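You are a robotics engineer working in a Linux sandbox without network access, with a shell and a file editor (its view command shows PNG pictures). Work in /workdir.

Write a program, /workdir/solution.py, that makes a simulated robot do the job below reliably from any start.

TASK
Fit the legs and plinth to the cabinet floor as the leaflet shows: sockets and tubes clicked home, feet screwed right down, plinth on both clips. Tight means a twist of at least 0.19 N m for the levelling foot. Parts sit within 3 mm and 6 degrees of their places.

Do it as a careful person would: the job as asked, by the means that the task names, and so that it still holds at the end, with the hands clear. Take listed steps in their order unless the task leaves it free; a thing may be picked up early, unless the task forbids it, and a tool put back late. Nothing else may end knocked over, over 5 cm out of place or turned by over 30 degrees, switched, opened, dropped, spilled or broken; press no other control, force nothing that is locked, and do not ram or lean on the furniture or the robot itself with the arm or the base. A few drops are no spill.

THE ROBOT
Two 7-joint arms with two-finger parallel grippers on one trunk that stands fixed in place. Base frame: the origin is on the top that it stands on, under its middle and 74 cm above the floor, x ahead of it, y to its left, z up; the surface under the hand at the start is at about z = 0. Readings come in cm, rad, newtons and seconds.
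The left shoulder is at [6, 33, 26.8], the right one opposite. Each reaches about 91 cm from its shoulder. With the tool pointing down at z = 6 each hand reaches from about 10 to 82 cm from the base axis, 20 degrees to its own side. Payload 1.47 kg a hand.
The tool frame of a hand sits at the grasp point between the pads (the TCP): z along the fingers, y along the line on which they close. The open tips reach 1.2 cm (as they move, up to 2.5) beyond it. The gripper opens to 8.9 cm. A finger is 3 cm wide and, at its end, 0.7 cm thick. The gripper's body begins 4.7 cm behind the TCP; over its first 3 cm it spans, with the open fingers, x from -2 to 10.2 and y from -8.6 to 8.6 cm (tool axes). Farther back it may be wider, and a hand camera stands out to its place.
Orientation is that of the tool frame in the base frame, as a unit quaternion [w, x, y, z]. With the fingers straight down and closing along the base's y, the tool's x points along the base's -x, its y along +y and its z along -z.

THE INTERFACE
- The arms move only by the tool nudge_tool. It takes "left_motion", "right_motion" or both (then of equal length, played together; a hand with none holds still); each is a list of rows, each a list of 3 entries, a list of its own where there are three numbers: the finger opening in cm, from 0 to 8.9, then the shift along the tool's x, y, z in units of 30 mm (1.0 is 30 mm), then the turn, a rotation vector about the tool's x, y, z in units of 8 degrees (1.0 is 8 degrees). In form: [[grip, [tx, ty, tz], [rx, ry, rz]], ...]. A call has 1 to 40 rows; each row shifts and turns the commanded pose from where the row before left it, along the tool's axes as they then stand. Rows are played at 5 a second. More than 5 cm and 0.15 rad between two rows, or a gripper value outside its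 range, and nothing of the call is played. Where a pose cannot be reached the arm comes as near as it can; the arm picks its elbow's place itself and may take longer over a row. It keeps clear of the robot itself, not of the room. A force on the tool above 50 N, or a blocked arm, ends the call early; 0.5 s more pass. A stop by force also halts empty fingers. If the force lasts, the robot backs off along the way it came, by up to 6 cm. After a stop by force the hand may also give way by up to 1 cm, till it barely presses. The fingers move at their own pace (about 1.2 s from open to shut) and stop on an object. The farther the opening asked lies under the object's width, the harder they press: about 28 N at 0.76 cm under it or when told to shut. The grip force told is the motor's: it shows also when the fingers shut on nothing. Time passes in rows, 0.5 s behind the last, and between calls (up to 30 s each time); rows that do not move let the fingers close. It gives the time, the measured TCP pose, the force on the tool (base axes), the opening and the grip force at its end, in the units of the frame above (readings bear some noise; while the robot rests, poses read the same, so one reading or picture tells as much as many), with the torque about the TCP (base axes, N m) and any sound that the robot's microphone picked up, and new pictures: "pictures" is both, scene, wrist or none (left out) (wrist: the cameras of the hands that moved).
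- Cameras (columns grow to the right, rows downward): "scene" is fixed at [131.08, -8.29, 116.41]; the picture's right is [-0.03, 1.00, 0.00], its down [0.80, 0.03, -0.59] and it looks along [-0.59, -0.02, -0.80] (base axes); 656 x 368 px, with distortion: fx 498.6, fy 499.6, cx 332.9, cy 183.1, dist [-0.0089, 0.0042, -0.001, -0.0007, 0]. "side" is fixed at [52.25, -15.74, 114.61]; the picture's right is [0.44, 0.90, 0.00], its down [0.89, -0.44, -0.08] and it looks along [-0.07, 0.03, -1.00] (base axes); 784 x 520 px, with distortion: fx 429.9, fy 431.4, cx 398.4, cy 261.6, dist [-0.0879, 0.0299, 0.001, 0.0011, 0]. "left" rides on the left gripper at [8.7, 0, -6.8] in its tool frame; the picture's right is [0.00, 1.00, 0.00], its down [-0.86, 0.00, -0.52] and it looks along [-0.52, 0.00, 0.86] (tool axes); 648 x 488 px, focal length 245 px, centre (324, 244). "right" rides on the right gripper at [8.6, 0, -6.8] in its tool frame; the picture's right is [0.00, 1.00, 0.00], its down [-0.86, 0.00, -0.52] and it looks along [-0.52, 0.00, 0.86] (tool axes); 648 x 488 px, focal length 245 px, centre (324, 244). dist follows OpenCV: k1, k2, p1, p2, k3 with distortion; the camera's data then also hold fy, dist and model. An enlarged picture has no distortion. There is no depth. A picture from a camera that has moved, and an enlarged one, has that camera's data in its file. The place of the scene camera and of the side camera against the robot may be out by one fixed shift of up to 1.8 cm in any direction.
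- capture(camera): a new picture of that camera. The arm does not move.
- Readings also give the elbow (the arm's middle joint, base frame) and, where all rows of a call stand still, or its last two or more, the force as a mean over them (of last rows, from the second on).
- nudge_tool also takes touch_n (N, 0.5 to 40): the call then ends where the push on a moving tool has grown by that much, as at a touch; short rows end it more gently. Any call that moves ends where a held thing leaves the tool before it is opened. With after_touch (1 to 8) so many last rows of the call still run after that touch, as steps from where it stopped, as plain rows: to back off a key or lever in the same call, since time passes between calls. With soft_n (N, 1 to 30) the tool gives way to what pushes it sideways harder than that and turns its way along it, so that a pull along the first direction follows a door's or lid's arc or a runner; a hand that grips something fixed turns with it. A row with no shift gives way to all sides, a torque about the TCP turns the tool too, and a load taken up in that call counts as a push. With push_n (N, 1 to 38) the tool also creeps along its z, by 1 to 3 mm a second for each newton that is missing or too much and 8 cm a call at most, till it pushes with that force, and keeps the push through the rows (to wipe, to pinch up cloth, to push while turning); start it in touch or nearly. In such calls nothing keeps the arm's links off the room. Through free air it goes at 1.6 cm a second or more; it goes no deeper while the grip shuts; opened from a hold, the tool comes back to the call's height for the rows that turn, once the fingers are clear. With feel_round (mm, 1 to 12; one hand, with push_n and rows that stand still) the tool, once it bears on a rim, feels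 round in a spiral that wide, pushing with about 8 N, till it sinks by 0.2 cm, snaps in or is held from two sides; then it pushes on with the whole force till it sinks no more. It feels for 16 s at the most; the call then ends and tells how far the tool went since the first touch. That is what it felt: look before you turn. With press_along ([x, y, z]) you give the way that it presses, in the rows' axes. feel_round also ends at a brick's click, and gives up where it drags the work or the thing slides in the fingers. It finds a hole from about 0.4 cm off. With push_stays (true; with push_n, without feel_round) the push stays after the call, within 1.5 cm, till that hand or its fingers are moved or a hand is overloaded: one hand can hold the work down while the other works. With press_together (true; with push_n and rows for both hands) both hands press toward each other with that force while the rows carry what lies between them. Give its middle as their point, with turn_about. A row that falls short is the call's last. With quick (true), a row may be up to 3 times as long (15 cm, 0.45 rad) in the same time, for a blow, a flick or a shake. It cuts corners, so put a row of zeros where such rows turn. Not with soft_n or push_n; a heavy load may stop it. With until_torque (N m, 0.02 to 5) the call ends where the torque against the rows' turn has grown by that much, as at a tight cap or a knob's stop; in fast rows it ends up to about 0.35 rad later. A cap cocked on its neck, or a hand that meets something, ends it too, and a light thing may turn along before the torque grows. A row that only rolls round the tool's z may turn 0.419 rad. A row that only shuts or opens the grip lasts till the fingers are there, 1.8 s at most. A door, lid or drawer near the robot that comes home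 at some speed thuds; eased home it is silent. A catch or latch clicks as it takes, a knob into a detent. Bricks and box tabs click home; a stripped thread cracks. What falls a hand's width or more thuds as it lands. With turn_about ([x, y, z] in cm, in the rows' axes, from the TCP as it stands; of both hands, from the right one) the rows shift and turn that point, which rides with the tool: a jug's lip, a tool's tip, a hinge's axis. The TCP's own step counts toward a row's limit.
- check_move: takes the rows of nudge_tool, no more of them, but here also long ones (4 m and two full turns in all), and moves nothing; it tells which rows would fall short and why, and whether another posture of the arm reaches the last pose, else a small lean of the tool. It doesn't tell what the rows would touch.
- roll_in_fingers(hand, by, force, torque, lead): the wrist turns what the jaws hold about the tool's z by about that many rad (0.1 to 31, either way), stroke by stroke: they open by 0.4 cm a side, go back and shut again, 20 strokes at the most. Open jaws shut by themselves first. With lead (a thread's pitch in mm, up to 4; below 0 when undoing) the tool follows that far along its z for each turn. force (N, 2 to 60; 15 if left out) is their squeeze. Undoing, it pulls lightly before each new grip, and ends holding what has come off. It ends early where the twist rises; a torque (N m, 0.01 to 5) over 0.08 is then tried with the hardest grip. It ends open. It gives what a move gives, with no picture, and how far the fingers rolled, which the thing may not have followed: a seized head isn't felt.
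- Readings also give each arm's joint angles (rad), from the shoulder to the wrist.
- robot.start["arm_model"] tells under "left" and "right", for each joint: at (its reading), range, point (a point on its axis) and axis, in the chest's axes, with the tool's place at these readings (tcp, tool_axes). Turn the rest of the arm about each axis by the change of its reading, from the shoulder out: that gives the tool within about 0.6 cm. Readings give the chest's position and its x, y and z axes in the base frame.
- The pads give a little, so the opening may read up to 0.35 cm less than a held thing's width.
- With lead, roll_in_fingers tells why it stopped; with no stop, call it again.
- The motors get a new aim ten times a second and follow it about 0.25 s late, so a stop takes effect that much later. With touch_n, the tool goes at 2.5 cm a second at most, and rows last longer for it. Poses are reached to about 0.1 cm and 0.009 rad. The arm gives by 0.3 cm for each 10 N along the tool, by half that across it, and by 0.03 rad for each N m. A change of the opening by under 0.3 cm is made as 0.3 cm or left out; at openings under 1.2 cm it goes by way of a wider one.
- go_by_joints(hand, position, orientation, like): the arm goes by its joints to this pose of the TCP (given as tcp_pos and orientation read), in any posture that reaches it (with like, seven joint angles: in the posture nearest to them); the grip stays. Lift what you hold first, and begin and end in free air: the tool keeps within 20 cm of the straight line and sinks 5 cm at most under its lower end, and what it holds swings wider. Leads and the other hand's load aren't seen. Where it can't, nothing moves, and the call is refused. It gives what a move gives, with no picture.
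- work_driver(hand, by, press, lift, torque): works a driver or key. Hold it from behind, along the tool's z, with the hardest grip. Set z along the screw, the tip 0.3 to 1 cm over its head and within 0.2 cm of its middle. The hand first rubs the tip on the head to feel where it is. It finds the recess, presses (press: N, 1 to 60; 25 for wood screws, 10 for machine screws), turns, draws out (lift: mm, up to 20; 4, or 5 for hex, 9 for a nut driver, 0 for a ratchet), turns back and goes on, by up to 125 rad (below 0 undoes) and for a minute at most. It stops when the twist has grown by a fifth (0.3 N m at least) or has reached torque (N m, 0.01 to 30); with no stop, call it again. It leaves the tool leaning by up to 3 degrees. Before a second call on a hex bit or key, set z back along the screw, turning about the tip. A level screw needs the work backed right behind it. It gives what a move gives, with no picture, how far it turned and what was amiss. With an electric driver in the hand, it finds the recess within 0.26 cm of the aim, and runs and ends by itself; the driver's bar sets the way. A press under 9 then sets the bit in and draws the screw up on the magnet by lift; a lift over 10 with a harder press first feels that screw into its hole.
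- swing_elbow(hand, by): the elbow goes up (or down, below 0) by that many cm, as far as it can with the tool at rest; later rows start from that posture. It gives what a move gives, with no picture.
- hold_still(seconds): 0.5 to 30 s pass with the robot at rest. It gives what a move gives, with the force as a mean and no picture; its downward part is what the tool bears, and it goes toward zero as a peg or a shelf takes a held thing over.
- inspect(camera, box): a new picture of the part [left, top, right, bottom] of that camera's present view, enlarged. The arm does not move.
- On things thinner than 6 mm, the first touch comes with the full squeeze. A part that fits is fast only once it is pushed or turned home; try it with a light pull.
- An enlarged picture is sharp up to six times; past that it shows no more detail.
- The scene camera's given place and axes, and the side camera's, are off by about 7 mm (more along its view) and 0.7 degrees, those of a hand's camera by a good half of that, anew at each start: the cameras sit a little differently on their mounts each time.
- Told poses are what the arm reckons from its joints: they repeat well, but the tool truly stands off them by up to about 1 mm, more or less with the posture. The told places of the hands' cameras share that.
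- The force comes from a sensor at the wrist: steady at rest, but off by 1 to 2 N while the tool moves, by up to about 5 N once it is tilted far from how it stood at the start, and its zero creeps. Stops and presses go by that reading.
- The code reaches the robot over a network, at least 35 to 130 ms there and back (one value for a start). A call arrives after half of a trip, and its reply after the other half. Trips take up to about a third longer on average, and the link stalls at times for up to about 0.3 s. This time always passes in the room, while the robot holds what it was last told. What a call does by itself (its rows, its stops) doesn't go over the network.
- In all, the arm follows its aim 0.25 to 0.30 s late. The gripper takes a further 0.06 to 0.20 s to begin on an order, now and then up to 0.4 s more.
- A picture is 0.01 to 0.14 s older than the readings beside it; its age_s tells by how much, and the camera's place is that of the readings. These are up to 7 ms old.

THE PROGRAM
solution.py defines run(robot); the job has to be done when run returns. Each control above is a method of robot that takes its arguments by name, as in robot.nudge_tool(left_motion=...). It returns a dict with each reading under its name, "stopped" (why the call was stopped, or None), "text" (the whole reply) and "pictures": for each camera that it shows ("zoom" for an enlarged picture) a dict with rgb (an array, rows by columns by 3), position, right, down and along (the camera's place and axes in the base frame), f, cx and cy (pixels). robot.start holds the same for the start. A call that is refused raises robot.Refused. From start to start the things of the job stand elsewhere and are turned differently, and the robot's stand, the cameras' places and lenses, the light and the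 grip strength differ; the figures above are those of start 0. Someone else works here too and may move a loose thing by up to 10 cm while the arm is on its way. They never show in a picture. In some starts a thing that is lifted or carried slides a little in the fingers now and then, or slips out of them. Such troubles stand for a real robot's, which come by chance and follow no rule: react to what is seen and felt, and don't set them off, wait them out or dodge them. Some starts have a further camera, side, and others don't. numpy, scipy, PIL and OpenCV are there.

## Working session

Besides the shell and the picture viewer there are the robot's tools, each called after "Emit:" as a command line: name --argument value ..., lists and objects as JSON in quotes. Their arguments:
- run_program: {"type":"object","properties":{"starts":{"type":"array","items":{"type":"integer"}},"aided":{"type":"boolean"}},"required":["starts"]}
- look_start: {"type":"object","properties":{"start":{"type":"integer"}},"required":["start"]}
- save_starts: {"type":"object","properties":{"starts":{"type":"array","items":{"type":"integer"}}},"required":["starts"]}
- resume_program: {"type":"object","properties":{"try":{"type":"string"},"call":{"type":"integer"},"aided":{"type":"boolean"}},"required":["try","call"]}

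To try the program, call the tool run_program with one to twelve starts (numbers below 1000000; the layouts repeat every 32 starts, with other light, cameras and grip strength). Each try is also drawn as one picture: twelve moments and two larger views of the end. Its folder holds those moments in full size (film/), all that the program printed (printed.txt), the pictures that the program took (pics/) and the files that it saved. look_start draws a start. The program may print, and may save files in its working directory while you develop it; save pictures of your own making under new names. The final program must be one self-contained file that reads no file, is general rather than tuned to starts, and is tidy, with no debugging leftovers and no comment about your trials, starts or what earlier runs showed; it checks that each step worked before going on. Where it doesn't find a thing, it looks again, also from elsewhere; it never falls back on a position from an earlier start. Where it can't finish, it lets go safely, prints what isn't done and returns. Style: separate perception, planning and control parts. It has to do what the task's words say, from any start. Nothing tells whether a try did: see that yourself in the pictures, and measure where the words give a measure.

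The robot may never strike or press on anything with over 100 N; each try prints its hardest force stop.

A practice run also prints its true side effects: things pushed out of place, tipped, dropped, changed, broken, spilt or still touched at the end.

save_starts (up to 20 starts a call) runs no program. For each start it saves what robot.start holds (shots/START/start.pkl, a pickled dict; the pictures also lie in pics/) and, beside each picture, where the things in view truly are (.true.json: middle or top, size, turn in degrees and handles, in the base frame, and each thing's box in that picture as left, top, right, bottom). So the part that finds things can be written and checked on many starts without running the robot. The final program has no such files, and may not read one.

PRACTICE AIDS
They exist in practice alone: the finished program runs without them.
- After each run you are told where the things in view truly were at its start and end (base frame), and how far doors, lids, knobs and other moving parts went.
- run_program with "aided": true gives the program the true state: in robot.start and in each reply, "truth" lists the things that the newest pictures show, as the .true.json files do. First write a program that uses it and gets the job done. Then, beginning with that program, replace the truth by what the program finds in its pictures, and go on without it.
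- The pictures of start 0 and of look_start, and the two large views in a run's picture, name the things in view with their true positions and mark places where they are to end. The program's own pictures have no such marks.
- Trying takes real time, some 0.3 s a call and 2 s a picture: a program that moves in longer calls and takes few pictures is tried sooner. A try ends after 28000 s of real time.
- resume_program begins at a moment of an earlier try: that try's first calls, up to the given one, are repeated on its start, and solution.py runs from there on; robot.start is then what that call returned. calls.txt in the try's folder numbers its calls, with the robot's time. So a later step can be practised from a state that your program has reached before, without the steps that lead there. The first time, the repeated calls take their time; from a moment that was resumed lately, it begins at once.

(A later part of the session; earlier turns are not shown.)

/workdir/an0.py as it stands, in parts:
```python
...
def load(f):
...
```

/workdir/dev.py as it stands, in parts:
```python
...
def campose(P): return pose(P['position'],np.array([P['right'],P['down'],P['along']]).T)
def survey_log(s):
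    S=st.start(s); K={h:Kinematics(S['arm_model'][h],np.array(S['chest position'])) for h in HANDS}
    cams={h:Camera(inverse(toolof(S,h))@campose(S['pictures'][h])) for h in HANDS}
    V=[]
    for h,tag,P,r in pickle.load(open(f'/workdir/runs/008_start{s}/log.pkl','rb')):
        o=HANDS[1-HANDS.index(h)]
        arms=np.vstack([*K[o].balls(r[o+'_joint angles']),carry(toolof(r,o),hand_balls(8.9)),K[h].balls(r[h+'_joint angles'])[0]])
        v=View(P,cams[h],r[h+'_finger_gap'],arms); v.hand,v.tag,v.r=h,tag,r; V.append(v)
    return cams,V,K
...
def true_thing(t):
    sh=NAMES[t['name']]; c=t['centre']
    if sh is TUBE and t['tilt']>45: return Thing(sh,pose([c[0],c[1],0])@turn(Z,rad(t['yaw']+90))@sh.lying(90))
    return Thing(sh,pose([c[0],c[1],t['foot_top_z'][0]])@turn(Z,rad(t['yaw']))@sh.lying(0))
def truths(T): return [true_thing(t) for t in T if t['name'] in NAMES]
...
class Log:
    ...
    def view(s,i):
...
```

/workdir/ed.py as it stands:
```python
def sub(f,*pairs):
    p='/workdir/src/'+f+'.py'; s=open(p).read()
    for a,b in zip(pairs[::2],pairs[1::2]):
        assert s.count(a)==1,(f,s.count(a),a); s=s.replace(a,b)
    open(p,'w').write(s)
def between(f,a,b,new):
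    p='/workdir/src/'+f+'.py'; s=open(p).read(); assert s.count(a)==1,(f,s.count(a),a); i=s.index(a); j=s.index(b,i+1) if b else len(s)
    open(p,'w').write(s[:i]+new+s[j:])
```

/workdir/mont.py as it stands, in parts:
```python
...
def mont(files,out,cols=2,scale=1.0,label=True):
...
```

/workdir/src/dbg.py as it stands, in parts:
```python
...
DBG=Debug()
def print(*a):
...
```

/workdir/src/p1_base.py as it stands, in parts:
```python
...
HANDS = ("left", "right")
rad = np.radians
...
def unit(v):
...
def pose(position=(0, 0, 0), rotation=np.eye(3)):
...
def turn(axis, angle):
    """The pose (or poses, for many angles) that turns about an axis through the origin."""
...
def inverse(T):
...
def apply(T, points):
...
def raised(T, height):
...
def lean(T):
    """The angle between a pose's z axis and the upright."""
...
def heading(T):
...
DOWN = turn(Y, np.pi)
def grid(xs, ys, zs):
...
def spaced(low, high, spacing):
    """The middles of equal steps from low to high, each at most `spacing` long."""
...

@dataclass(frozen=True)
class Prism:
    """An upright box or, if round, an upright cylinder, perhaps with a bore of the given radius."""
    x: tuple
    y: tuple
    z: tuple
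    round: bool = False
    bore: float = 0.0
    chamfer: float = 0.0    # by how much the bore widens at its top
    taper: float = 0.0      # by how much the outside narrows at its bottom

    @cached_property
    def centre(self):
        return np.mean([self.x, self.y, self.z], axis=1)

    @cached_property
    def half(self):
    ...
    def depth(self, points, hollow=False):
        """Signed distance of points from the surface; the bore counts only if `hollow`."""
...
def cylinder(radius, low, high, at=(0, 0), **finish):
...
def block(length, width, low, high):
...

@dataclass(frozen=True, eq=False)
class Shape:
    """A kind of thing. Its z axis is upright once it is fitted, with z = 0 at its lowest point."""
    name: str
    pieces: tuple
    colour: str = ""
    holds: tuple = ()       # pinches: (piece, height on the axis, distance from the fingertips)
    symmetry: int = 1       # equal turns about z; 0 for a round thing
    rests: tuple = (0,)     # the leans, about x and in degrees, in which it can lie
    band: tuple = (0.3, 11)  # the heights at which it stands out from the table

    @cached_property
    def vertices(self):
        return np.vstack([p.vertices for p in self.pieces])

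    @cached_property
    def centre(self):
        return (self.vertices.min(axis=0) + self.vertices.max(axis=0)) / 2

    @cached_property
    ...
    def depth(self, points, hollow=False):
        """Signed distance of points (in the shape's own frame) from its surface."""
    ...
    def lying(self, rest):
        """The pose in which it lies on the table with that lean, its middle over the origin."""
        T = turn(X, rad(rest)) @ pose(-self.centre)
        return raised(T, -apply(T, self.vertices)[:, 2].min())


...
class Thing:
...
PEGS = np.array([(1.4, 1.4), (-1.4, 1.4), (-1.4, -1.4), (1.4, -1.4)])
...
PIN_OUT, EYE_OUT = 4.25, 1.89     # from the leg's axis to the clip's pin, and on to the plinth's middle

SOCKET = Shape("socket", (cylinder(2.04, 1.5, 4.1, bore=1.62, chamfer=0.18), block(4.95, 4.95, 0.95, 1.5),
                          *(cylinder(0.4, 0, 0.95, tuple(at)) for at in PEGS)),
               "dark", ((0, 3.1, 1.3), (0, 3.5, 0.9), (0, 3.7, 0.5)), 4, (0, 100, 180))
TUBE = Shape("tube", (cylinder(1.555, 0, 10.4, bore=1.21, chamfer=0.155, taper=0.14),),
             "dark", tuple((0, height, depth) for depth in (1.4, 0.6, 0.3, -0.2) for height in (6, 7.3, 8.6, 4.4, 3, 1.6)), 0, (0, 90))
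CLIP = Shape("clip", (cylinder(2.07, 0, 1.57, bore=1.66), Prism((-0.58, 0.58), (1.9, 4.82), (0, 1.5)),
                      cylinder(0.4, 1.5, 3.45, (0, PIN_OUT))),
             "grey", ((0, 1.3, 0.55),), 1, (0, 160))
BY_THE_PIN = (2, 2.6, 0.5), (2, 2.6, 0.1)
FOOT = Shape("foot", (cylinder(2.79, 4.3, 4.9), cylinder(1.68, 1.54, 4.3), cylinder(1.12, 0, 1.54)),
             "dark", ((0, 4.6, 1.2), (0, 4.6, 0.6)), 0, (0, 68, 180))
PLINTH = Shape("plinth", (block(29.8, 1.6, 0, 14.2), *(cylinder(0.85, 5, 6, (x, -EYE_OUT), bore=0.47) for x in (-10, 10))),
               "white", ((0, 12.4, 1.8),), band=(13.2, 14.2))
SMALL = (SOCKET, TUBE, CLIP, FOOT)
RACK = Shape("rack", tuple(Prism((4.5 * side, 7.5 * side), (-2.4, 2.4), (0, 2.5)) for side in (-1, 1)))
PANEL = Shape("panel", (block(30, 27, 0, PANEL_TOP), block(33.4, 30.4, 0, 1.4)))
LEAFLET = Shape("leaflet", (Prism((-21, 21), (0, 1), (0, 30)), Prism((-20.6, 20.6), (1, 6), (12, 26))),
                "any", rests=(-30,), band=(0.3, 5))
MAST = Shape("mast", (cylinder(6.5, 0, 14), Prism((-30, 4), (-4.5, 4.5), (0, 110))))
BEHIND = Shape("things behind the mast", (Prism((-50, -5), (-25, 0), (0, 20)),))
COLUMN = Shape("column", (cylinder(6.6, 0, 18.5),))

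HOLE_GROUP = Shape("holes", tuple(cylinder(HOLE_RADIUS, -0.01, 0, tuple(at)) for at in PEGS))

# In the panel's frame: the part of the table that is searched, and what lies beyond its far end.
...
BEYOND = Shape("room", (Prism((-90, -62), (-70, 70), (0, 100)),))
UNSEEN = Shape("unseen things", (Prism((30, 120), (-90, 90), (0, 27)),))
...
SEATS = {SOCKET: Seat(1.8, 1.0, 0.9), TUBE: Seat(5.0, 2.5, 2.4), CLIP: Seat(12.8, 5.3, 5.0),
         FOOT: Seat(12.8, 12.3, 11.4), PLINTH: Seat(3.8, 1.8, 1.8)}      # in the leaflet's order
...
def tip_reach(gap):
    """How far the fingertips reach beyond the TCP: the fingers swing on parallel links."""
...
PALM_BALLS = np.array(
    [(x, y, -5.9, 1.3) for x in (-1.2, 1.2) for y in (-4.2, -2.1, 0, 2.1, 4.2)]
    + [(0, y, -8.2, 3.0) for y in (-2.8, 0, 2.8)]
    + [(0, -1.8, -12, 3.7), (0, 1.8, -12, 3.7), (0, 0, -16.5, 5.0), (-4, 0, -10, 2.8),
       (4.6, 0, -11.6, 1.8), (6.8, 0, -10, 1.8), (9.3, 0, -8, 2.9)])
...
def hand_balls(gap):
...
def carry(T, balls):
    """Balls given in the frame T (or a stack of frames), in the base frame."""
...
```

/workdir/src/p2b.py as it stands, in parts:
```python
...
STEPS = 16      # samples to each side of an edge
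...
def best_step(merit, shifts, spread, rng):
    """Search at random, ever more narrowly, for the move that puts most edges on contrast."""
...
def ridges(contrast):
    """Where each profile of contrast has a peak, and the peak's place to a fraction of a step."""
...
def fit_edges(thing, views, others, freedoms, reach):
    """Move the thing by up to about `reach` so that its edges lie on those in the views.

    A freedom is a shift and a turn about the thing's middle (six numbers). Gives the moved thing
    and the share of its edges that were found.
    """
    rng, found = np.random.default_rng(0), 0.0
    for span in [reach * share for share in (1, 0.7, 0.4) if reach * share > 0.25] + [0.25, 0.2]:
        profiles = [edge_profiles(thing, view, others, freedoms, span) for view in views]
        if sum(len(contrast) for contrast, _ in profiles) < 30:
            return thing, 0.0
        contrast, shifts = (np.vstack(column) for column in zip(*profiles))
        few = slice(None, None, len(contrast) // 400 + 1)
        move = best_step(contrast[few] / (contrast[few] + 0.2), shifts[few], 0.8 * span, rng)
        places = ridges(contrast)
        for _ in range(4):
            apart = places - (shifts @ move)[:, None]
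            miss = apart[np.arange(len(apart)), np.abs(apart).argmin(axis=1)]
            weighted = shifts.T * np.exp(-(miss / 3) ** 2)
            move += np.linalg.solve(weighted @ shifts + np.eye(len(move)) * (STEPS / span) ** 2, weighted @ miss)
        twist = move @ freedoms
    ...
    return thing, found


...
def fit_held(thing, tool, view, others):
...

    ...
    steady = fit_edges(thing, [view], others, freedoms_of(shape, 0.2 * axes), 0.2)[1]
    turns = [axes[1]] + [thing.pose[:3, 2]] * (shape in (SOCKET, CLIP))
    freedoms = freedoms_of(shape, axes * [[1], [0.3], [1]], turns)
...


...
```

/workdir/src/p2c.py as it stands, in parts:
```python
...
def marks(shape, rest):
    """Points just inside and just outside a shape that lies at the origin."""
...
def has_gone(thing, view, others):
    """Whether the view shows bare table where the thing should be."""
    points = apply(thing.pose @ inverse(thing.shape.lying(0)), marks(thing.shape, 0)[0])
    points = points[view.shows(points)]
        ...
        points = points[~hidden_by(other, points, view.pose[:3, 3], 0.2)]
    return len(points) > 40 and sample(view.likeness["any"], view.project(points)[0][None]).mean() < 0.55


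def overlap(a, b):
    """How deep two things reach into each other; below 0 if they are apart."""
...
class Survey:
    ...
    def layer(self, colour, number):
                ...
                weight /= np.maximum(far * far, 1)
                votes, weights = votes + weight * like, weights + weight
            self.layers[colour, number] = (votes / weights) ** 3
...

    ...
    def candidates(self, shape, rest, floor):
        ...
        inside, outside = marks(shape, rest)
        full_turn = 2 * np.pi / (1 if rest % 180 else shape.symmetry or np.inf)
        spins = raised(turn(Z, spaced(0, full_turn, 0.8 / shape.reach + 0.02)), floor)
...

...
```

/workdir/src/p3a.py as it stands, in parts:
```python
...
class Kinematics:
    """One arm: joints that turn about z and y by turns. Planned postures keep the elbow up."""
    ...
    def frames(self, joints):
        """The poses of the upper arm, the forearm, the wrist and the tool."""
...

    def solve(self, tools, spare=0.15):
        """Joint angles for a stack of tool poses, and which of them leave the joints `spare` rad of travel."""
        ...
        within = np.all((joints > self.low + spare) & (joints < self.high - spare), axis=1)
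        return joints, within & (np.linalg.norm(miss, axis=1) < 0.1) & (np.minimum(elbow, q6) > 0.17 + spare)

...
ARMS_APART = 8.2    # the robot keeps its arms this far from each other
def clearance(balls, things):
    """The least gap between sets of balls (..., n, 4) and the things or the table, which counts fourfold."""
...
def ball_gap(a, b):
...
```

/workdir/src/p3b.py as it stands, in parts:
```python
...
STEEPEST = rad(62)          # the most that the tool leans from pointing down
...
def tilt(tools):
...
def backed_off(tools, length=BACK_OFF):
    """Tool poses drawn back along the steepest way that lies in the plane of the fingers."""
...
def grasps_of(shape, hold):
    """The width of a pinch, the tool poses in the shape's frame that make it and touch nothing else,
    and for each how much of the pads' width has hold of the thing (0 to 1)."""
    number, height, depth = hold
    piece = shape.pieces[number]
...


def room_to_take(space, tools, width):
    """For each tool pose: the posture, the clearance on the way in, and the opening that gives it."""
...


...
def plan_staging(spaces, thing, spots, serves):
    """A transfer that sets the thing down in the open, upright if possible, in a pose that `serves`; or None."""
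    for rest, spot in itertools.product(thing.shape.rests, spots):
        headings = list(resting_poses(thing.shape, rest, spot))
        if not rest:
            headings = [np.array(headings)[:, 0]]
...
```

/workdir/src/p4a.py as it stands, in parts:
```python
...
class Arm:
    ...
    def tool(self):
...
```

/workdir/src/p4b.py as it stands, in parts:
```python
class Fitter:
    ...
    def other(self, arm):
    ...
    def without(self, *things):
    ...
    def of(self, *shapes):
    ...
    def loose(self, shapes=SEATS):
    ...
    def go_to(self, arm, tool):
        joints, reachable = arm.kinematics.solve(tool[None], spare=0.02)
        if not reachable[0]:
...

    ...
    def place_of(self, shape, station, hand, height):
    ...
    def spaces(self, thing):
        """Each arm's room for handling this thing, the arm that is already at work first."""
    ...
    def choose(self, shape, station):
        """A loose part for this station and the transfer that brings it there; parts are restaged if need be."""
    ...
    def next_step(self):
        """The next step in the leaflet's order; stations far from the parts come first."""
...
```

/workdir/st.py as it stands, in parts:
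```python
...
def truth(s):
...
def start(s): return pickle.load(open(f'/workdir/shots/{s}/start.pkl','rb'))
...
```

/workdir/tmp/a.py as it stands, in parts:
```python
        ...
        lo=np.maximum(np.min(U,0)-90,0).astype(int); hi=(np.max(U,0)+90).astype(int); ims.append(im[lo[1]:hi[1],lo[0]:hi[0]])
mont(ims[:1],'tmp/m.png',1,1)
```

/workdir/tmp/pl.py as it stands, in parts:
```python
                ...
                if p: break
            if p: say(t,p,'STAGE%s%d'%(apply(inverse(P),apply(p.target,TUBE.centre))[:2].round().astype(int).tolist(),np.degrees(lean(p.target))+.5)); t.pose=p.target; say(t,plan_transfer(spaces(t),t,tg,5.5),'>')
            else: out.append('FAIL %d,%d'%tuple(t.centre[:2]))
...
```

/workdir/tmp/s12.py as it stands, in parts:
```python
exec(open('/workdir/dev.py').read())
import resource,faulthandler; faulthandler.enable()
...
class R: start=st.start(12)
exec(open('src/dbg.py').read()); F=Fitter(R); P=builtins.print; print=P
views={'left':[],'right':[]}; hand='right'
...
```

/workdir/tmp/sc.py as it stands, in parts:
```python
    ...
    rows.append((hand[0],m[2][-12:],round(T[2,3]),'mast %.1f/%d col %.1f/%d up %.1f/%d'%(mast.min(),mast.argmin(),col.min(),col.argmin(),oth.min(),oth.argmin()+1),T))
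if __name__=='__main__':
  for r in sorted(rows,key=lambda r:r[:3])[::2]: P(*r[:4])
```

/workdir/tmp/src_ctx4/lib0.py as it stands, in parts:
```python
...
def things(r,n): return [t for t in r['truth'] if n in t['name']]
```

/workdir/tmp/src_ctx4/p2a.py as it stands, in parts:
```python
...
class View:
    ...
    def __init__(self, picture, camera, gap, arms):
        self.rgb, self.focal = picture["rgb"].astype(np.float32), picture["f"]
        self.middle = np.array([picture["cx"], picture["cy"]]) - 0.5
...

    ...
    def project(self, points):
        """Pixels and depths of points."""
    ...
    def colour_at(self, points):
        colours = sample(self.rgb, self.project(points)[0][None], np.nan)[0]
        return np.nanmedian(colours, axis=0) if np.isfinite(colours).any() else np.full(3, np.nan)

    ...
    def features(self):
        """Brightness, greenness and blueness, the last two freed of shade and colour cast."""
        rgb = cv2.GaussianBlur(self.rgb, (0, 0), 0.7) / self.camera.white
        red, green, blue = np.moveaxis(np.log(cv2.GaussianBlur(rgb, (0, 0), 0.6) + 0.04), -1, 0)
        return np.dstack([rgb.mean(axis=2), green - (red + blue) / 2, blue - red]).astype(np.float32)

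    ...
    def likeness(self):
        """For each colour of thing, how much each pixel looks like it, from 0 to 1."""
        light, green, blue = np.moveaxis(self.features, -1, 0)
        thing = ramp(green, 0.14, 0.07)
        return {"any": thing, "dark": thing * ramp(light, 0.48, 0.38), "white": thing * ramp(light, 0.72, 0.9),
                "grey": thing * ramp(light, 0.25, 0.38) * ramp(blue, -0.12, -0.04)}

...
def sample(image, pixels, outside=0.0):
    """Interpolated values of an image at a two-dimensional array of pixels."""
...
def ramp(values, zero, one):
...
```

```bash
cd /workdir && cat > tmp/edge.py <<'E'
exec(open('/workdir/dev.py').read())
ims=[]
for s in (9,15,7,19):
    S=st.start(s); P=S['pictures']['scene']; T=campose(P); pan=[t for t in st.truth(s) if 'panel' in t['name']]
    b=[t for t in st.truth(s) if 'board' in t['name']][0]['centre']
    F=pose([b[0]-28.85,b[1]+29.1,0])@turn(Z,rad(135))
    xs,ys=np.meshgrid(np.arange(70,-80,-.33),np.arange(-35,65,.33)[::-1]); pts=apply(F,np.c_[-xs.ravel()-10,ys.ravel(),0*xs.ravel()]); l=apply(inverse(T),pts); uv=(l[:,:2]/l[:,2:]*P['f']+[P['cx'],P['cy']]).reshape(*xs.shape,2)
    im=cv2.remap(P['rgb'][:,:,::-1].copy(),uv.astype(np.float32),None,cv2.INTER_LINEAR)
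    for y in (-20,0,20,40): r=int((65-y)/.33); cv2.line(im,(0,r),(25,r),(0,0,255)); cv2.line(im,(200,r),(215,r),(0,0,255)); cv2.putText(im,str(y),(26,r+4),0,.4,(0,0,255))
    for x in (-60,-40,-20,0,20,40,60): c=int((x+80)/.33); cv2.putText(im,'|'+str(x),(c-2,295),0,.4,(0,0,255))
    ims.append(im)
mont(ims,'tmp/m.png',2,1)
E
python3 tmp/edge.py; sed -n '/^352 /p' runs/024_start15/calls.txt; python3 - <<'E'
exec(open('/workdir/dev.py').read())
S=st.start(15); K=Kinematics(S['arm_model']['left'],np.array(S['chest position'])); L=Log('024_start15'); P=L.d['end']['panels']['left']
p=K.frames(np.array([ 0.086,-0.276,0.007,2.602,0.147,1.019,0.529]))[-1][:3,3]; print(p,apply(inverse(P),p))
E
```

```text
352 588.8 s go_by_joints
[35.54 27.77 13.01] [ 31.11 -14.12  13.01]
```

View /workdir/tmp/m.png

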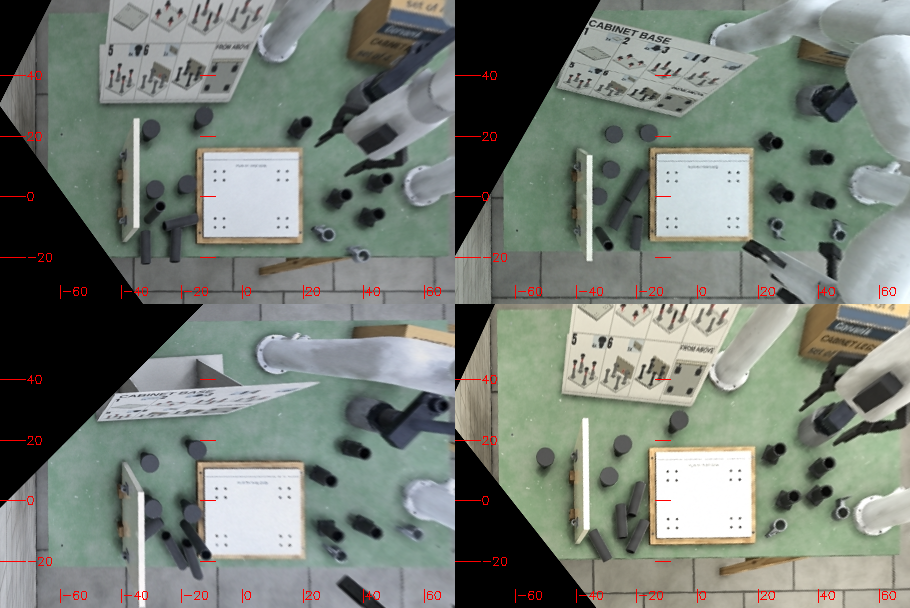

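```bash
cd /workdir && cp -r src tmp/src_024 && cat > tmp/e.py <<'E'
from ed import *
sub('p1_base','''@dataclass(frozen=True, eq=False)
class Shape:''','''@dataclass(frozen=True)
class Hold:
    """A pinch across one piece of a thing, aimed at a point on that piece's axis."""
    piece: int
    height: float           # of the point
    depth: float            # from the point to the fingertips
    aside: float = 0.0      # from the point to the middle of the pads, along the tool's x
    pitches: tuple = (-180, 180)    # how far the tool may lean from the axis, in degrees


UPRIGHT = (0, 0)


@dataclass(frozen=True, eq=False)
class Shape:''',
'''    holds: tuple = ()       # pinches: (piece, height on the axis, distance from the fingertips)
    symmetry: int = 1       # equal turns about z; 0 for a round thing
    rests: tuple = (0,)     # the leans, about x and in degrees, in which it can lie
    band: tuple = (0.3, 11)  # the heights at which it stands out from the table
''','''    holds: tuple = ()
    symmetry: int = 1           # equal turns about z; 0 for a round thing
    rests: tuple = (UPRIGHT,)   # how it can lie: leaning about x, after a turn about its z, in degrees
    tips: tuple = ()            # leans from which it falls upright
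    band: tuple = (0.3, 11)     # the heights at which it stands out from the table
''',
'''        """The pose in which it lies on the table with that lean, its middle over the origin."""
        T = turn(X, rad(rest)) @ pose(-self.centre)''','''        """The pose in which it lies on the table in that way, its middle over the origin."""
        T = turn(X, rad(rest[0])) @ turn(Z, rad(rest[1])) @ pose(-self.centre)''')
between('p1_base','SOCKET = Shape(','SMALL =','''SOCKET = Shape(
    "socket", (cylinder(2.04, 1.5, 4.1, bore=1.62, chamfer=0.18), block(4.95, 4.95, 0.95, 1.5),
               *(cylinder(0.4, 0, 0.95, tuple(at)) for at in PEGS)),
    "dark", (Hold(0, 3.1, 1.3), Hold(0, 3.5, 0.9), Hold(0, 3.7, 0.5), Hold(0, 3.1, 0.6, 0.8, (30, 90)), Hold(1, 1.2, 0.8)),
    symmetry=4, rests=(UPRIGHT, (100, 0), (180, 0)))
TUBE = Shape(
    "tube", (cylinder(1.555, 0, 10.4, bore=1.21, chamfer=0.155, taper=0.14),),
    "dark", tuple(Hold(0, height, depth) for depth in (1.4, 0.6, 0.3, -0.2) for height in (6, 7.3, 8.6, 4.4, 3, 1.6)),
    symmetry=0, rests=(UPRIGHT, (90, 0)))
CLIP = Shape(
    "clip", (cylinder(2.07, 0, 1.57, bore=1.66), Prism((-0.58, 0.58), (1.9, 4.82), (0, 1.5)),
             cylinder(0.4, 1.5, 3.45, (0, PIN_OUT))),
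    "grey", (*(Hold(1, 1.0, depth, aside) for depth in (0.8, 0.4) for aside in (-0.8, 0.8)),
             Hold(0, 1.3, 0.55), Hold(0, 0.9, 0.45, 0.8, (20, 120)), Hold(0, 0.9, 0.45, -0.8, (-120, -20))),
    rests=(UPRIGHT, (160, 0), (90, 108), (90, -108)), tips=((35, 0), (50, 0)))
BY_THE_PIN = Hold(2, 2.6, 0.5, 0.8), Hold(2, 2.6, 0.1, 0.8)
FOOT = Shape(
    "foot", (cylinder(2.79, 4.3, 4.9), cylinder(1.68, 1.54, 4.3), cylinder(1.12, 0, 1.54)),
    "dark", (Hold(0, 4.6, 1.2), Hold(0, 4.6, 0.6), Hold(1, 2.3, 0.6)),
    symmetry=0, rests=(UPRIGHT, (68, 0), (180, 0)))
PLINTH = Shape(
    "plinth", (block(29.8, 1.6, 0, 14.2), *(cylinder(0.85, 5, 6, (x, -EYE_OUT), bore=0.47) for x in (-10, 10))),
    "white", (Hold(0, 12.2, 1.8, pitches=(30, 45)),), band=(13.2, 14.2))    # held so, it shows the camera an eye
''')
sub('p2c','''    points = apply(thing.pose @ inverse(thing.shape.lying(0)), marks(thing.shape, 0)[0])''','''    points = apply(thing.pose @ inverse(thing.shape.lying(UPRIGHT)), marks(thing.shape, UPRIGHT)[0])''',
'''sample(view.likeness["any"], view.project(points)[0][None]).mean() < 0.55''','''sample(view.likeness["any"], view.project(points)[0][None]).mean() < 55''',
'(1 if rest % 180 else','(1 if rest[0] % 180 else',
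'votes + weight * like, weights','votes + weight * like / 100, weights')
sub('p2a','picture["rgb"].astype(np.float32), picture["f"]','picture["rgb"], picture["f"]',
'sample(self.rgb, self.project','sample(self.rgb.astype(np.float32), self.project',
'rgb = cv2.GaussianBlur(self.rgb, (0, 0), 0.7) / self.camera.white','rgb = cv2.GaussianBlur(np.divide(self.rgb, self.camera.white, dtype=np.float32), (0, 0), 0.7)',
'blue - red]).astype(np.float32)','blue - red])',
'looks like it, from 0 to 1."""','looks like it, in percent."""',
'''        return {"any": thing, "dark": thing * ramp(light, 0.48, 0.38), "white": thing * ramp(light, 0.72, 0.9),
                "grey": thing * ramp(light, 0.25, 0.38) * ramp(blue, -0.12, -0.04)}''','''        shades = {"any": 1, "dark": ramp(light, 0.48, 0.38), "white": ramp(light, 0.72, 0.9),
                  "grey": ramp(light, 0.25, 0.38) * ramp(blue, -0.12, -0.04)}
        return {colour: (100 * thing * shade).astype(np.uint8) for colour, shade in shades.items()}''')
sub('p2b','''        move = best_step(contrast[few] / (contrast[few] + 0.2), shifts[few], 0.8 * span, rng)
        places = ridges(contrast)
''','''        move = best_step(contrast[few] / (contrast[few] + 0.2), shifts[few], 0.8 * span, rng)
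        places, damping = ridges(contrast), np.eye(len(move)) * (STEPS / span) ** 2
        move = np.linalg.solve(shifts.T @ shifts + 0.3 * damping, shifts.T @ shifts @ move)     # drop what no edge shows
''','weighted @ shifts + np.eye(len(move)) * (STEPS / span) ** 2, weighted','weighted @ shifts + damping, weighted',
'(shape in (SOCKET, CLIP))','(shape is SOCKET)')
between('p3b','    number, height, depth = hold','def room_to_take','''    piece = shape.pieces[hold.piece]
    width, root = 2 * piece.half[:2].min(), piece.centre * (1, 1, 0)
    spins = [spin for spin in range(0, 360, 10 if piece.round else 90) if 2 * piece.half[1 - spin // 90 % 2] < width + 0.01]
    pitches = [pitch for pitch in np.arange(-180, 180, 7.5) if hold.pitches[0] <= pitch <= hold.pitches[1]]
    spin, pitch, _ = rad(grid(spins, pitches, [0])).T
    grasps = (pose(root + hold.height * Z) @ turn(Z, spin) @ DOWN @ turn(Y, pitch)
              @ pose([hold.aside, 0, hold.depth - tip_reach(width)]))
    balls = carry(grasps, hand_balls(width))
    gaps = [other.depth(balls[..., :3]) - balls[..., 3] + 0.2 * (other is piece) for other in shape.pieces]
    axis = apply(inverse(grasps), root + np.outer(spaced(*piece.z, 0.05), Z))
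    pinched = np.mean((np.abs(axis[..., 0]) < 1.5) & (axis[..., 2] < tip_reach(width) - 0.1), axis=1)
    firmness = np.minimum(pinched * max(piece.half[2] / 1.5, 1), 1)
    good = (np.min(gaps, axis=(0, 2)) > 0.15) & (firmness > 0.3)
    if hold in BY_THE_PIN:      # the fingers have to close along the way that the pin swings
        good &= grasps[:, :3, 0] @ unit(root) >= 0.5
    return width, grasps[good], firmness[good]


''')
sub('p3b','''    for rest, spot in itertools.product(thing.shape.rests, spots):''','''    for rest, spot in itertools.product([UPRIGHT, *(thing.shape.tips or thing.shape.rests[1:])], spots):''','        if not rest:','        if rest == UPRIGHT:')
E
python3 tmp/e.py 2>&1 || (cp tmp/e.py e_.py && python3 e_.py); sed -i 's/sh.lying(90)/sh.lying((90,0))/; s/sh.lying(0)/sh.lying((0,0))/' dev.py; sed -i 's/rests=(-30,)/rests=((-30, 0),)/' src/p1_base.py; python3 - <<'E'
exec(open('/workdir/dev.py').read())
for sh in (SOCKET,CLIP,FOOT,PLINTH):
    print(sh.name,[len(grasps_of(sh,h)[1]) for h in sh.holds])
E
grep CHECK runs/024_start7/dbg.txt | tail -1;  grep CHECK runs/024_start19/dbg.txt | tail -1
```

```text
socket [40, 960, 1060, 324, 192]
clip [45, 45, 51, 51, 680, 204, 204]
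foot [1728, 1728, 972]
plinth [4]
324 t576 CHECKPOINT clip
272 t433 CHECKPOINT clip
```

```bash
cd /workdir && rm -f e_.py; cat > tmp/sim.py <<'E'
exec(open('/workdir/dev.py').read())
exec(open('src/dbg.py').read()); P=builtins.print; DBG.say=lambda *a:None
class Dry(Fitter):
    def take(s,t,p):
        s.out.append('%s%s(%d/%d p%d r%s)'%(t.shape.name[0],p.hand[0].upper(),np.degrees(tilt(t.pose@p.grasp))+.5,np.degrees(tilt(p.target@p.grasp))+.5,p.dbg[0].piece,p.dbg[1].replace(' ','/').replace('0.','.'))); s.cur=t,p; s.active=s.arms[p.hand]; return s.active
    def set_down(s,arm,targets): s.cur[0].pose=s.cur[1].target; s.out.append('STAGE%s%d'%(apply(inverse(s.panels['right']),s.cur[0].centre)[:2].round().astype(int).tolist(),np.degrees(lean(s.cur[0].pose))+.5)); s.fall(s.cur[0])
    def fall(s,t):
        if t.shape is CLIP and .1<lean(t.pose)<1: t.pose=pose([*t.centre[:2],apply(t.pose,CLIP.vertices)[:,2].min()])@turn(Z,heading(t.pose))@CLIP.lying(UPRIGHT)
    def study_tubes(s): pass
    def search(s,*a,**k): pass
    def find_again(s,*a,**k): pass
    def step(s,step):
        try:
            t,p=s.choose(*step); s.take(t,p)
        except Setback as e:
            t=s.loose([step[0]])[0]; s.out.append('FAIL %s %s'%(t.shape.name,t.centre.round(1)))
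        s.put(step,t)
    def put(s,step,t): t.pose=s.place_of(*step,'right',SEATS[step[0]].home); s.placed[step]=t; s.to_do.remove(step)
def world(s):
    class R: start=st.start(s)
    F=Dry(R); F.out=[]
    T=[t for t in truths(st.truth(s)) if t.shape is not PANEL]; b=[t for t in T if t.shape is PLINTH][0]
    Pn=pose([b.centre[0]-28.85,b.centre[1]+29.1,0])@turn(Z,rad(135)); b.pose=Pn@pose([-40,.18,.4])@turn(Z,-np.pi/2)
    F.things=F.without(*F.of(UNSEEN))+T+[Thing(PANEL,Pn),Thing(RACK,raised(b.pose,-.4)),Thing(BEYOND,Pn),Thing(LEAFLET,Pn@pose([-22,41,0])@LEAFLET.lying((-30,0)))]
    F.panels={h:Pn for h in HANDS}; return F
if __name__=='__main__':
  kinds=sys.argv[1].split(',')
  for s in map(int,sys.argv[2:]):
    F=world(s); t0=time.time()
    while F.to_do:
        step=F.next_step()
        if not F.loose([step[0]]): t=Thing(step[0],pose()); F.things.append(t); F.put(step,t)
        elif step[0].name in kinds: F.step(step)
        else: F.put(step,F.loose([step[0]])[0])
    P(s,*F.out,'%.0fs'%(time.time()-t0),flush=True)
E
(python3 tmp/sim.py clip,plinth 0 1 3 4 5 6 7 8 9 10 > tmp/a.txt 2>&1 &  python3 tmp/sim.py clip,plinth 11 12 13 14 15 16 17 18 19 > tmp/b.txt 2>&1; wait); cat tmp/a.txt tmp/b.txt
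```

```text
0 cR(0/0 p1 r.80/.48) cL(38/38 p0 r.47/.52) pR(30/30 p0 r1.00/1.50) 1s
1 cR(0/0 p1 r.80/.48) cL(23/23 p0 r.87/.13) pR(30/30 p0 r1.00/1.50) 1s
3 cL(0/0 p1 r.80/.48) cL(15/15 p0 r1.00/.27) FAIL plinth [ 69.3 -33.2   7.5] 1s
4 cR(0/0 p1 r.80/.48) cR(0/0 p0 r1.00/.22) pR(30/30 p0 r1.00/1.50) 2s
5 cR(0/0 p1 r.80/.48) cL(38/38 p0 r.47/.52) pR(30/30 p0 r1.00/1.50) 1s
6 cR(0/0 p1 r.80/.48) cR(15/15 p0 r1.00/.27) pR(30/30 p0 r1.00/1.50) 2s
7 cR(0/0 p1 r.80/.48) cL(38/38 p0 r.47/.52) pR(30/30 p0 r1.00/1.50) 1s
8 cR(0/0 p1 r.80/.48) cR(38/38 p0 r.47/.52) pR(30/30 p0 r1.00/1.50) 1s
9 cR(0/0 p1 r.80/.48) cL(0/0 p1 r.80/.48) pR(30/30 p0 r1.00/1.50) 0s
10 cR(0/0 p1 r.80/.48) cR(15/15 p0 r1.00/.27) pR(30/30 p0 r1.00/1.50) 1s
11 cR(0/0 p1 r.80/.48) cL(38/38 p0 r.47/.52) pR(30/30 p0 r1.00/1.50) 1s
12 cR(0/0 p1 r.80/.48) cR(38/38 p0 r.30/.52) pR(30/30 p0 r1.00/1.50) 1s
13 cR(0/0 p1 r.80/.48) cR(15/15 p0 r1.00/.27) pR(30/30 p0 r1.00/1.50) 1s
14 cR(0/0 p1 r.80/.48) cL(38/38 p0 r.47/.52) pR(30/30 p0 r1.00/1.50) 1s
15 cR(0/0 p1 r.80/.48) cL(15/15 p0 r1.00/.27) pR(30/30 p0 r1.00/1.50) 1s
16 cL(0/0 p1 r.80/.48) cL(38/38 p0 r.47/.31) FAIL plinth [ 69.3 -33.2   7.5] 1s
17 cR(0/0 p1 r.80/.48) cL(38/38 p0 r.47/.52) pR(30/30 p0 r1.00/1.50) 1s
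18 cR(0/0 p1 r.80/.48) cR(0/0 p1 r.80/.48) pR(30/30 p0 r1.00/1.50) 0s
19 cR(0/0 p1 r.80/.48) FAIL clip [12.4 23.6  1.7] pR(30/30 p0 r1.00/1.50) 7s
```

```bash
cd /workdir && cat > tmp/d1.py <<'E'
__name__='x'; exec(open('/workdir/tmp/sim.py').read())
def upto(F,shape,n=0):
    while F.to_do[0][0] is not shape:
        step=F.next_step()
        if not F.loose([step[0]]): F.things.append(Thing(step[0],pose()))
        F.put(step,F.loose([step[0]])[0])
def why(sp,tool,hand):
    q,ok=sp.kinematics.solve(tool[None]); 
    if not ok[0]: return 'unreach %s'%q[0].round(2)
    B=sp.kinematics.balls(q); h=carry(tool[None],hand); bulk=np.concatenate([B[2],h[:,::-4]],axis=1)
    r={t.shape.name+str(i):clearance(b,[t])[0] for t in sp.things for i,b in enumerate([*B,h])}; r['self']=ball_gap(bulk,B[0])[0]; r['other']=ball_gap(np.concatenate([B[0],B[1],bulk],axis=1),sp.other_arm)[0]-ARMS_APART
    return [(k,round(float(v),2)) for k,v in sorted(r.items(),key=lambda x:x[1])[:2]],q[0].round(2)
if len(sys.argv)<2:
  F=world(19); upto(F,CLIP); t=min(F.loose([CLIP]),key=lambda t:t.centre[0])
  for h,sp in F.spaces(t).items():
    for hold in CLIP.holds:
        w,g,f=grasps_of(CLIP,hold); T=t.pose@g; T=T[tilt(T)<STEEPEST]; r=room_to_take(sp,T,w)[1]; i=r.argmax(); P(h,hold.piece,hold.depth,hold.aside,r[i].round(2),np.degrees(tilt(T[i])).round(),why(sp,T[i],hand_balls(w+1)),why(sp,backed_off(T[i]),PALM_BALLS)[0])
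  F=world(3); upto(F,PLINTH); t=F.loose([PLINTH])[0]; sp=F.spaces(t)['right']; w,g,f=grasps_of(PLINTH,PLINTH.holds[0])
  for x in g: P(why(sp,t.pose@x,hand_balls(w)),why(sp,F.place_of(PLINTH,0,'right',1.8)@x,hand_balls(w)),why(sp,F.place_of(PLINTH,0,'right',6.8)@x,hand_balls(w)))
  P(sp.kinematics.low,sp.kinematics.high)
E
python3 tmp/d1.py
```

```text
right 1 0.8 -0.8 -1.5 45.0 unreach [1.3  1.29 0.   0.65 0.38 1.9  0.51] u
right 1 0.8 0.8 -1.5 45.0 unreach [ 1.3   1.29  0.    0.65  0.38  1.9  -2.63] u
right 1 0.4 -0.8 -1.5 52.0 unreach [1.27 1.45 0.   0.4  0.45 2.1  0.55] u
right 1 0.4 0.8 -1.5 45.0 unreach [ 1.3   1.32  0.    0.58  0.38  1.93 -2.62] u
right 0 0.55 0.0 -0.2 38.0 ([('other', 0.01), ('mast3', 0.23)], array([1.22, 0.86, 0.  , 1.42, 0.62, 1.25, 0.81])) [('other', 0.95), ('mast0', 1.5)]
right 0 0.45 0.8 -1.5 22.0 unreach [ 1.41  0.52  0.    2.1  -0.62  0.18  0.87] u
right 0 0.45 -0.8 -1.5 60.0 unreach [1.12 1.38 0.   0.64 0.75 1.87 0.79] [('mast0', 1.5), ('mast1', 1.5)]
left 1 0.8 -0.8 -1.5 45.0 unreach [ 0.03 -0.31  0.    3.18  0.67  0.99  0.24] u
left 1 0.8 0.8 -1.5 38.0 unreach [ 1.78 -0.16  0.    3.01 -0.43  0.91 -0.2 ] [('mast2', -1.38), ('mast0', 1.5)]
left 1 0.4 -0.8 -1.5 52.0 unreach [-0.08 -0.09 -0.    3.07  0.63  1.04  0.12] u
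left 1 0.4 0.8 -1.5 30.0 unreach [ 1.72 -0.36  0.    3.11 -0.4   0.87 -0.3 ] u
left 0 0.55 0.0 -0.2 38.0 ([('mast3', 0.23), ('things behind the mast3', 0.23)], array([ 0.34, -0.19,  0.  ,  2.99,  0.31,  0.97,  0.17])) [('mast0', 1.5), ('mast1', 1.5)]
left 0 0.45 0.8 -1.5 22.0 unreach [ 0.98 -1.72  0.    3.51 -0.34  1.12  1.  ] u
left 0 0.45 -0.8 -1.5 60.0 unreach [-0.68  0.08 -0.    3.05  0.62  1.06  0.01] u
unreach [ 0.14  1.23  0.    0.4  -0.33  1.93  2.45] ([('leaflet0', -1.44), ('mast0', 1.5)], array([ 0.98, -0.28,  0.  ,  2.63, -0.62,  1.01,  2.16])) ([('leaflet0', -1.44), ('mast0', 1.5)], array([ 1.  , -0.38,  0.  ,  2.56, -0.56,  1.15,  2.07]))
([('leaflet0', -1.44), ('mast0', 1.5)], array([-0.08,  0.44, -0.  ,  1.87,  0.73,  0.61, -1.42])) ([('leaflet0', -1.44), ('mast0', 1.5)], array([ 0.36, -0.19,  0.  ,  2.53,  0.54,  1.11, -2.31])) ([('leaflet0', -1.44), ('mast0', 1.5)], array([ 0.35, -0.28,  0.  ,  2.46,  0.5 ,  1.25, -2.24]))
unreach [ 0.17  1.25  0.    0.4  -0.4   2.01  2.45] ([('leaflet0', -1.44), ('mast0', 1.5)], array([ 1.06, -0.22,  0.  ,  2.6 , -0.72,  1.09,  2.29])) ([('leaflet0', -1.44), ('mast0', 1.5)], array([ 1.08, -0.33,  0.  ,  2.54, -0.67,  1.23,  2.19]))
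([('leaflet0', -1.44), ('mast0', 1.5)], array([-0.1 ,  0.43, -0.  ,  1.91,  0.99,  0.6 , -1.67])) ([('leaflet0', -1.44), ('mast0', 1.5)], array([ 0.29, -0.12,  0.  ,  2.48,  0.61,  1.2 , -2.42])) ([('leaflet0', -1.44), ('mast0', 1.5)], array([ 0.28, -0.21,  0.  ,  2.42,  0.58,  1.33, -2.34]))
[-3.05 -2.02 -3.05 -0.05 -3.05 -1.66 -3.05] [3.05 2.06 3.05 3.16 3.05 3.11 3.05]
```

```bash
cd /workdir && python3 - <<'E'
from ed import *
sub('p3a','def solve(self, tools, spare=0.15):','def solve(self, tools, spare=0.075):','> 0.17 + spare)','> 0.17 + 2 * spare)')
sub('p4b','spare=0.02','spare=0.01')
E
sed -i 's/Pn@pose(\[-22,41,0\])/Pn@pose([apply(inverse(Pn),[6,-33,0])[0]-30.5,38,0])/' tmp/sim.py
(python3 tmp/sim.py socket,clip,plinth,foot 0 1 3 4 5 6 7 8 9 10 > tmp/a.txt 2>&1 &  python3 tmp/sim.py socket,clip,plinth,foot 11 12 13 14 15 16 17 18 19 > tmp/b.txt 2>&1; wait); cat tmp/a.txt tmp/b.txt | sed -E 's/ [a-z][LR]\([0-9]+\/[0-9]+ p[01] r(1.00|\.[5-9].)\/(1\...|\.[4-9].)\)//g'
```

```text
0 cL(38/38 p0 r.47/.52) 4s
1 cL(23/23 p0 r.87/.13) 4s
3 cL(15/15 p0 r1.00/.27) 5s
4 cR(0/0 p0 r1.00/.22) 5s
5 cL(38/38 p0 r.47/.52) 3s
6 cR(15/15 p0 r1.00/.27) 4s
7 sL(0/0 p0 r.48/1.10) cL(38/38 p0 r.47/.52) 4s
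8 cL(15/15 p0 r1.00/.27) 4s
9 4s
10 cR(15/15 p0 r1.00/.27) FAIL foot [ 86.7 -38.9   2.4] 7s
11 cL(15/15 p0 r1.00/.27) 4s
12 cR(38/38 p0 r.30/.52) 6s
13 cR(15/15 p0 r1.00/.27) 4s
14 cL(38/38 p0 r.47/.52) 4s
15 cL(15/15 p0 r1.00/.27) 4s
16 cR(38/38 p0 r.47/.52) 5s
17 cL(38/38 p0 r.47/.52) 4s
18 3s
19 cL(38/38 p0 r.47/.52) 4s
```

```bash
cd /workdir && grep "take foot" runs/024_start10/dbg.txt | cut -c1-120; cat > tmp/d2.py <<'E'
import sys; sys.argv+=['x']; exec(open('/workdir/tmp/d1.py').read())
F=world(10); upto(F,FOOT); t=max(F.loose([FOOT]),key=lambda t:t.centre[0]); sp=F.spaces(t)['right']
for hold in FOOT.holds[:2]:
    w,g,f=grasps_of(FOOT,hold); T=t.pose@g; T=T[tilt(T)<STEEPEST]; r=room_to_take(sp,T,w)[1]; i=r.argmax(); P(hold.piece,hold.depth,hold.aside,r[i].round(2),np.degrees(tilt(T[i])).round(),why(sp,T[i],hand_balls(w+1)),why(sp,backed_off(T[i]),PALM_BALLS)[0])
for d in sorted(glob.glob('runs/024_*/dbg.pkl')):
    e=pickle.load(open(d,'rb'))['end']; Pn=e['panels']['right']; l=inverse(Pn)@[p for n,p in e['things'] if n=='leaflet'][0]; P(d[9:16],l[:2,3].round(),np.degrees(heading(l)).round(),apply(inverse(Pn),[6,-33,0])[:2].round())
E
python3 tmp/d2.py
cat > tmp/d3.py <<'E'
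import sys; exec(open('/workdir/tmp/d1.py').read())
rng=np.random.default_rng(int(sys.argv[1]))
for sh in [SH[n] for n in sys.argv[2:]]:
  for rest in sh.rests[1:]:
    for k in range(4):
        s=int(rng.choice([0,3,4,8,9,13,15,17])); F=world(s); upto(F,sh)
        while sum(a is sh for a,b in F.to_do)>1 and len(F.loose([sh]))>1: F.put(F.next_step(),F.loose([sh])[0])
        t=F.loose([sh])[0]
        while True:
            x,y=rng.uniform(*((-12,42) if sh in(SOCKET,CLIP) else (-36,12))),rng.uniform(-16,22); on=abs(x)<15 and abs(y)<13.5
            t.pose=F.panels['right']@pose([x,y,1.8*on])@turn(Z,rng.uniform(0,7))@sh.lying(rest)
            if all(overlap(t,o)<.05 for o in F.without(t)): break
        t0=time.time(); F.step(F.next_step()); P(s,rest,'%d,%d'%(x,y),*F.out,'%.0fs'%(time.time()-t0),flush=True)
E
(timeout 550 python3 tmp/d3.py 0 clip > tmp/a.txt 2>&1 & timeout 550 python3 tmp/d3.py 0 socket foot > tmp/b.txt 2>&1; wait); cat tmp/a.txt tmp/b.txt | cut -c1-230
```

```text
371 t637 take foot [ 56.6 -25.1   2.4] right ((0, 4.6, 1.2), '1.00 1.50') [0. 0.]
406 t725 take foot [ 39.3 -23.6   2.4] right ((0, 4.6, 1.2), '1.00 1.50') [0. 0.]
447 t817 take foot [ 51.5 -33.2   2.4] right ((0, 4.6, 1.2), '1.00 1.50') [0. 0.]
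486 t916 take foot [ 86.7 -38.9   2.4] right ((0, 4.6, 0.6), '1.00 1.50') [30. 30.]
0 1.2 0.0 -0.17 30.0 ([('leaflet0', -0.17), ('mast0', 1.5)], array([-0.08,  1.11, -0.  ,  1.04,  0.07,  0.47, -0.11])) [('leaflet0', 0.76), ('mast0', 1.5)]
0 0.6 0.0 0.11 30.0 ([('leaflet0', 0.11), ('mast0', 1.5)], array([-0.08,  1.08, -0.  ,  1.07,  0.07,  0.47, -0.11])) [('leaflet0', 1.01), ('mast0', 1.5)]
start10 [-25.  27.] -5.0 [ 9. 50.]
start15 [-27.  30.] -13.0 [ 9. 50.]
start17 [-22.  31.] 15.0 [ 9. 40.]
start18 [-21.  29.] -9.0 [ 9. 50.]
start19 [-24.  31.] -6.0 [ 9. 40.]
start3/ [-25.  31.] 8.0 [ 4. 45.]
start7/ [-28.  29.] 3.0 [ 9. 50.]
start8/ [-18.  24.] 5.0 [ 9. 50.]
start9/ [-27.  31.] 0.0 [ 9. 50.]
15 (160, 0) 31,18 cR(55/55 p1 r1.00/1.50) STAGE[28, 15]50 cR(0/0 p1 r.80/.48) 1s
13 (160, 0) 27,4 cL(55/55 p1 r1.00/.40) STAGE[0, -2]50 cL(0/0 p1 r.63/.75) 3s
4 (160, 0) 27,-9 cL(55/55 p1 r1.00/1.50) STAGE[28, -6]50 cL(0/0 p1 r.80/.48) 0s
15 (160, 0) 22,7 FAIL clip [26.   6.9  1. ] 0s
8 (90, 108) 40,10 FAIL clip [11.4 17.8  1.6] 1s
17 (90, 108) 25,-1 FAIL clip [23.5  7.5  1.6] 0s
9 (90, 108) 36,19 FAIL clip [8.2 7.6 1.6] 0s
13 (90, 108) 18,-3 FAIL clip [29.8  4.8  1.6] 0s
9 (90, -108) 21,-12 FAIL clip [41.2 20.3  1.6] 0s
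4 (90, -108) 30,-6 FAIL clip [30.8 22.4  1.6] 0s
0 (90, -108) 31,-7 FAIL clip [23.6 15.8  1.6] 1s
0 (90, -108) 19,-4 FAIL clip [30.1  5.8  1.6] 0s
15 (100, 0) 31,18 sR(55/45 p0 r.78/1.07) 0s
13 (100, 0) 27,4 sR(40/60 p0 r1.00/1.00) 0s
4 (100, 0) 22,7 sR(3/3 p1 r1.00/1.50) STAGE[24, 6]100 sL(55/45 p0 r1.00/.41) 1s
15 (100, 0) 41,21 sL(50/50 p1 r.46/1.50) STAGE[28, 3]100 sL(48/52 p0 r.72/1.47) 2s
17 (180, 0) 25,-1 sR(45/35 p1 r1.00/1.40) STAGE[24, 3]100 sR(41/60 p0 r.24/1.40) 0s
13 (180, 0) 26,3 sL(52/28 p1 r1.00/1.50) STAGE[28, 3]100 sL(48/52 p0 r.47/1.47) 1s
8 (180, 0) 36,19 sR(52/28 p1 r1.00/1.50) STAGE[24, 3]100 sR(55/45 p0 r.81/1.07) 2s
8 (180, 0) 18,-3 sL(38/43 p1 r.73/1.22) STAGE[24, 0]100 sR(55/45 p0 r.81/1.07) 0s
9 (68, 0) -17,17 fL(31/38 p0 r.79/1.50) 0s
4 (68, 0) -6,-12 fL(24/45 p0 r.65/1.50) 0s
8 (68, 0) -24,17 fR(45/23 p0 r1.00/1.50) 0s
15 (68, 0) -19,-10 fR(24/45 p0 r1.00/1.50) 0s
17 (180, 0) -24,-14 fR(0/0 p1 r1.00/1.50) STAGE[-24, -6]180 fR(0/0 p1 r1.00/1.50) STAGE[-24, -6]180 fR(0/0 p1 r1.00/1.50) STAGE[-24, -6]180 fR(0/0 p1 r1.00/1.50) STAGE[-24, -6]180 FAIL foot [ 61.7 -23.9   2.4] 196s
15 (180, 0) -26,-12 fR(7/7 p1 r1.00/1.50) STAGE[-24, -6]180 fR(0/0 p1 r1.00/1.50) STAGE[-24, -6]180 fR(0/0 p1 r1.00/1.50) STAGE[-24, -6]180 fR(0/0 p1 r1.00/1.50) STAGE[-24, -6]180 FAIL foot [ 68.7 -16.8   2.4] 209s
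17 (180, 0) -3,-8 fR(52/59 p1 r.46/1.35) STAGE[-24, -6]68 fR(38/30 p0 r1.00/1.50) 1s
```

```bash
cd /workdir && cat > tmp/d2.py <<'E'
import sys; sys.argv+=['x']; exec(open('/workdir/tmp/d1.py').read())
F=world(0); upto(F,CLIP); F.put(F.next_step(),F.loose([CLIP])[0]); t=F.loose([CLIP])[0]; t.pose=F.panels['right']@pose([31,-7,0])@CLIP.lying((90,108)); sp=F.spaces(t)['right']
P(t.pose)
for hold in CLIP.holds:
    w,g,f=grasps_of(CLIP,hold); T=t.pose@g; T=T[tilt(T)<STEEPEST]
    if len(T): r=room_to_take(sp,T,w)[1]; i=r.argmax(); P(hold.piece,hold.depth,hold.aside,len(T),(r>.12).sum(),r[i].round(2),np.degrees(tilt(T[i])).round(),why(sp,T[i],hand_balls(w+1)),why(sp,backed_off(T[i]),PALM_BALLS)[0])
E
python3 tmp/d2.py
```

```text
[[ 0.22  0.67  0.71 21.34]
 [-0.22 -0.67  0.71 15.37]
 [ 0.95 -0.31  0.    2.07]
 [ 0.    0.    0.    1.  ]]
0 0.55 0.0 86 0 -1.5 55.0 unreach [ 1.46  1.46  0.    0.4  -0.41  2.17 -2.35] u
0 0.45 0.8 40 0 -1.5 58.0 unreach [ 1.29  1.46  0.    0.4  -0.1   2.29  0.8 ] u
0 0.45 -0.8 40 0 -1.5 55.0 unreach [ 1.45  1.46  0.    0.4  -0.42  2.16 -2.35] u
```

```bash
cd /workdir && cat >> tmp/d2.py <<'E'
w,g,f=grasps_of(CLIP,CLIP.holds[4]); sp_=np.degrees(np.arctan2(-g[:,0,1],g[:,1,1])).round(); pi_=np.degrees(np.arctan2(g[:,2,0],-g[:,2,2])).round()
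for p in (0,30,60,90,120): P(p,sp_[pi_==p].astype(int))
T=t.pose@g; low=carry(T,hand_balls(w+.5)); low=(low[...,2]-low[...,3]).min(1); i=np.argsort(-low)[:5]; P(low[i],sp_[i],pi_[i],np.degrees(tilt(T[i])))
E
python3 tmp/d2.py | tail -7
```

```text
0 0.45 -0.8 40 0 -1.5 55.0 unreach [ 1.45  1.46  0.    0.4  -0.42  2.16 -2.35] u
0 [  60   70   80   90  100  110  120 -120 -110 -100  -90  -80  -70  -60]
30 [  50   60   70   80   90  100  110  120  130 -120 -110 -100  -90  -80  -70  -60]
60 [  70   80   90  100  110 -140 -130 -120 -110 -100  -90  -80  -70  -60  -50  -40]
90 [  80   90  100 -140 -130 -120 -110 -100  -90  -80  -70  -60  -50  -40]
120 [  80   90  100 -130 -120 -110 -100  -90  -80  -70  -60  -50]
[0.48 0.48 0.31 0.31 0.31] [140. -40. 140. 140. -40.] [-90.  90. -83. -98.  97.] [22.   22.   23.18 23.18 23.18]
```

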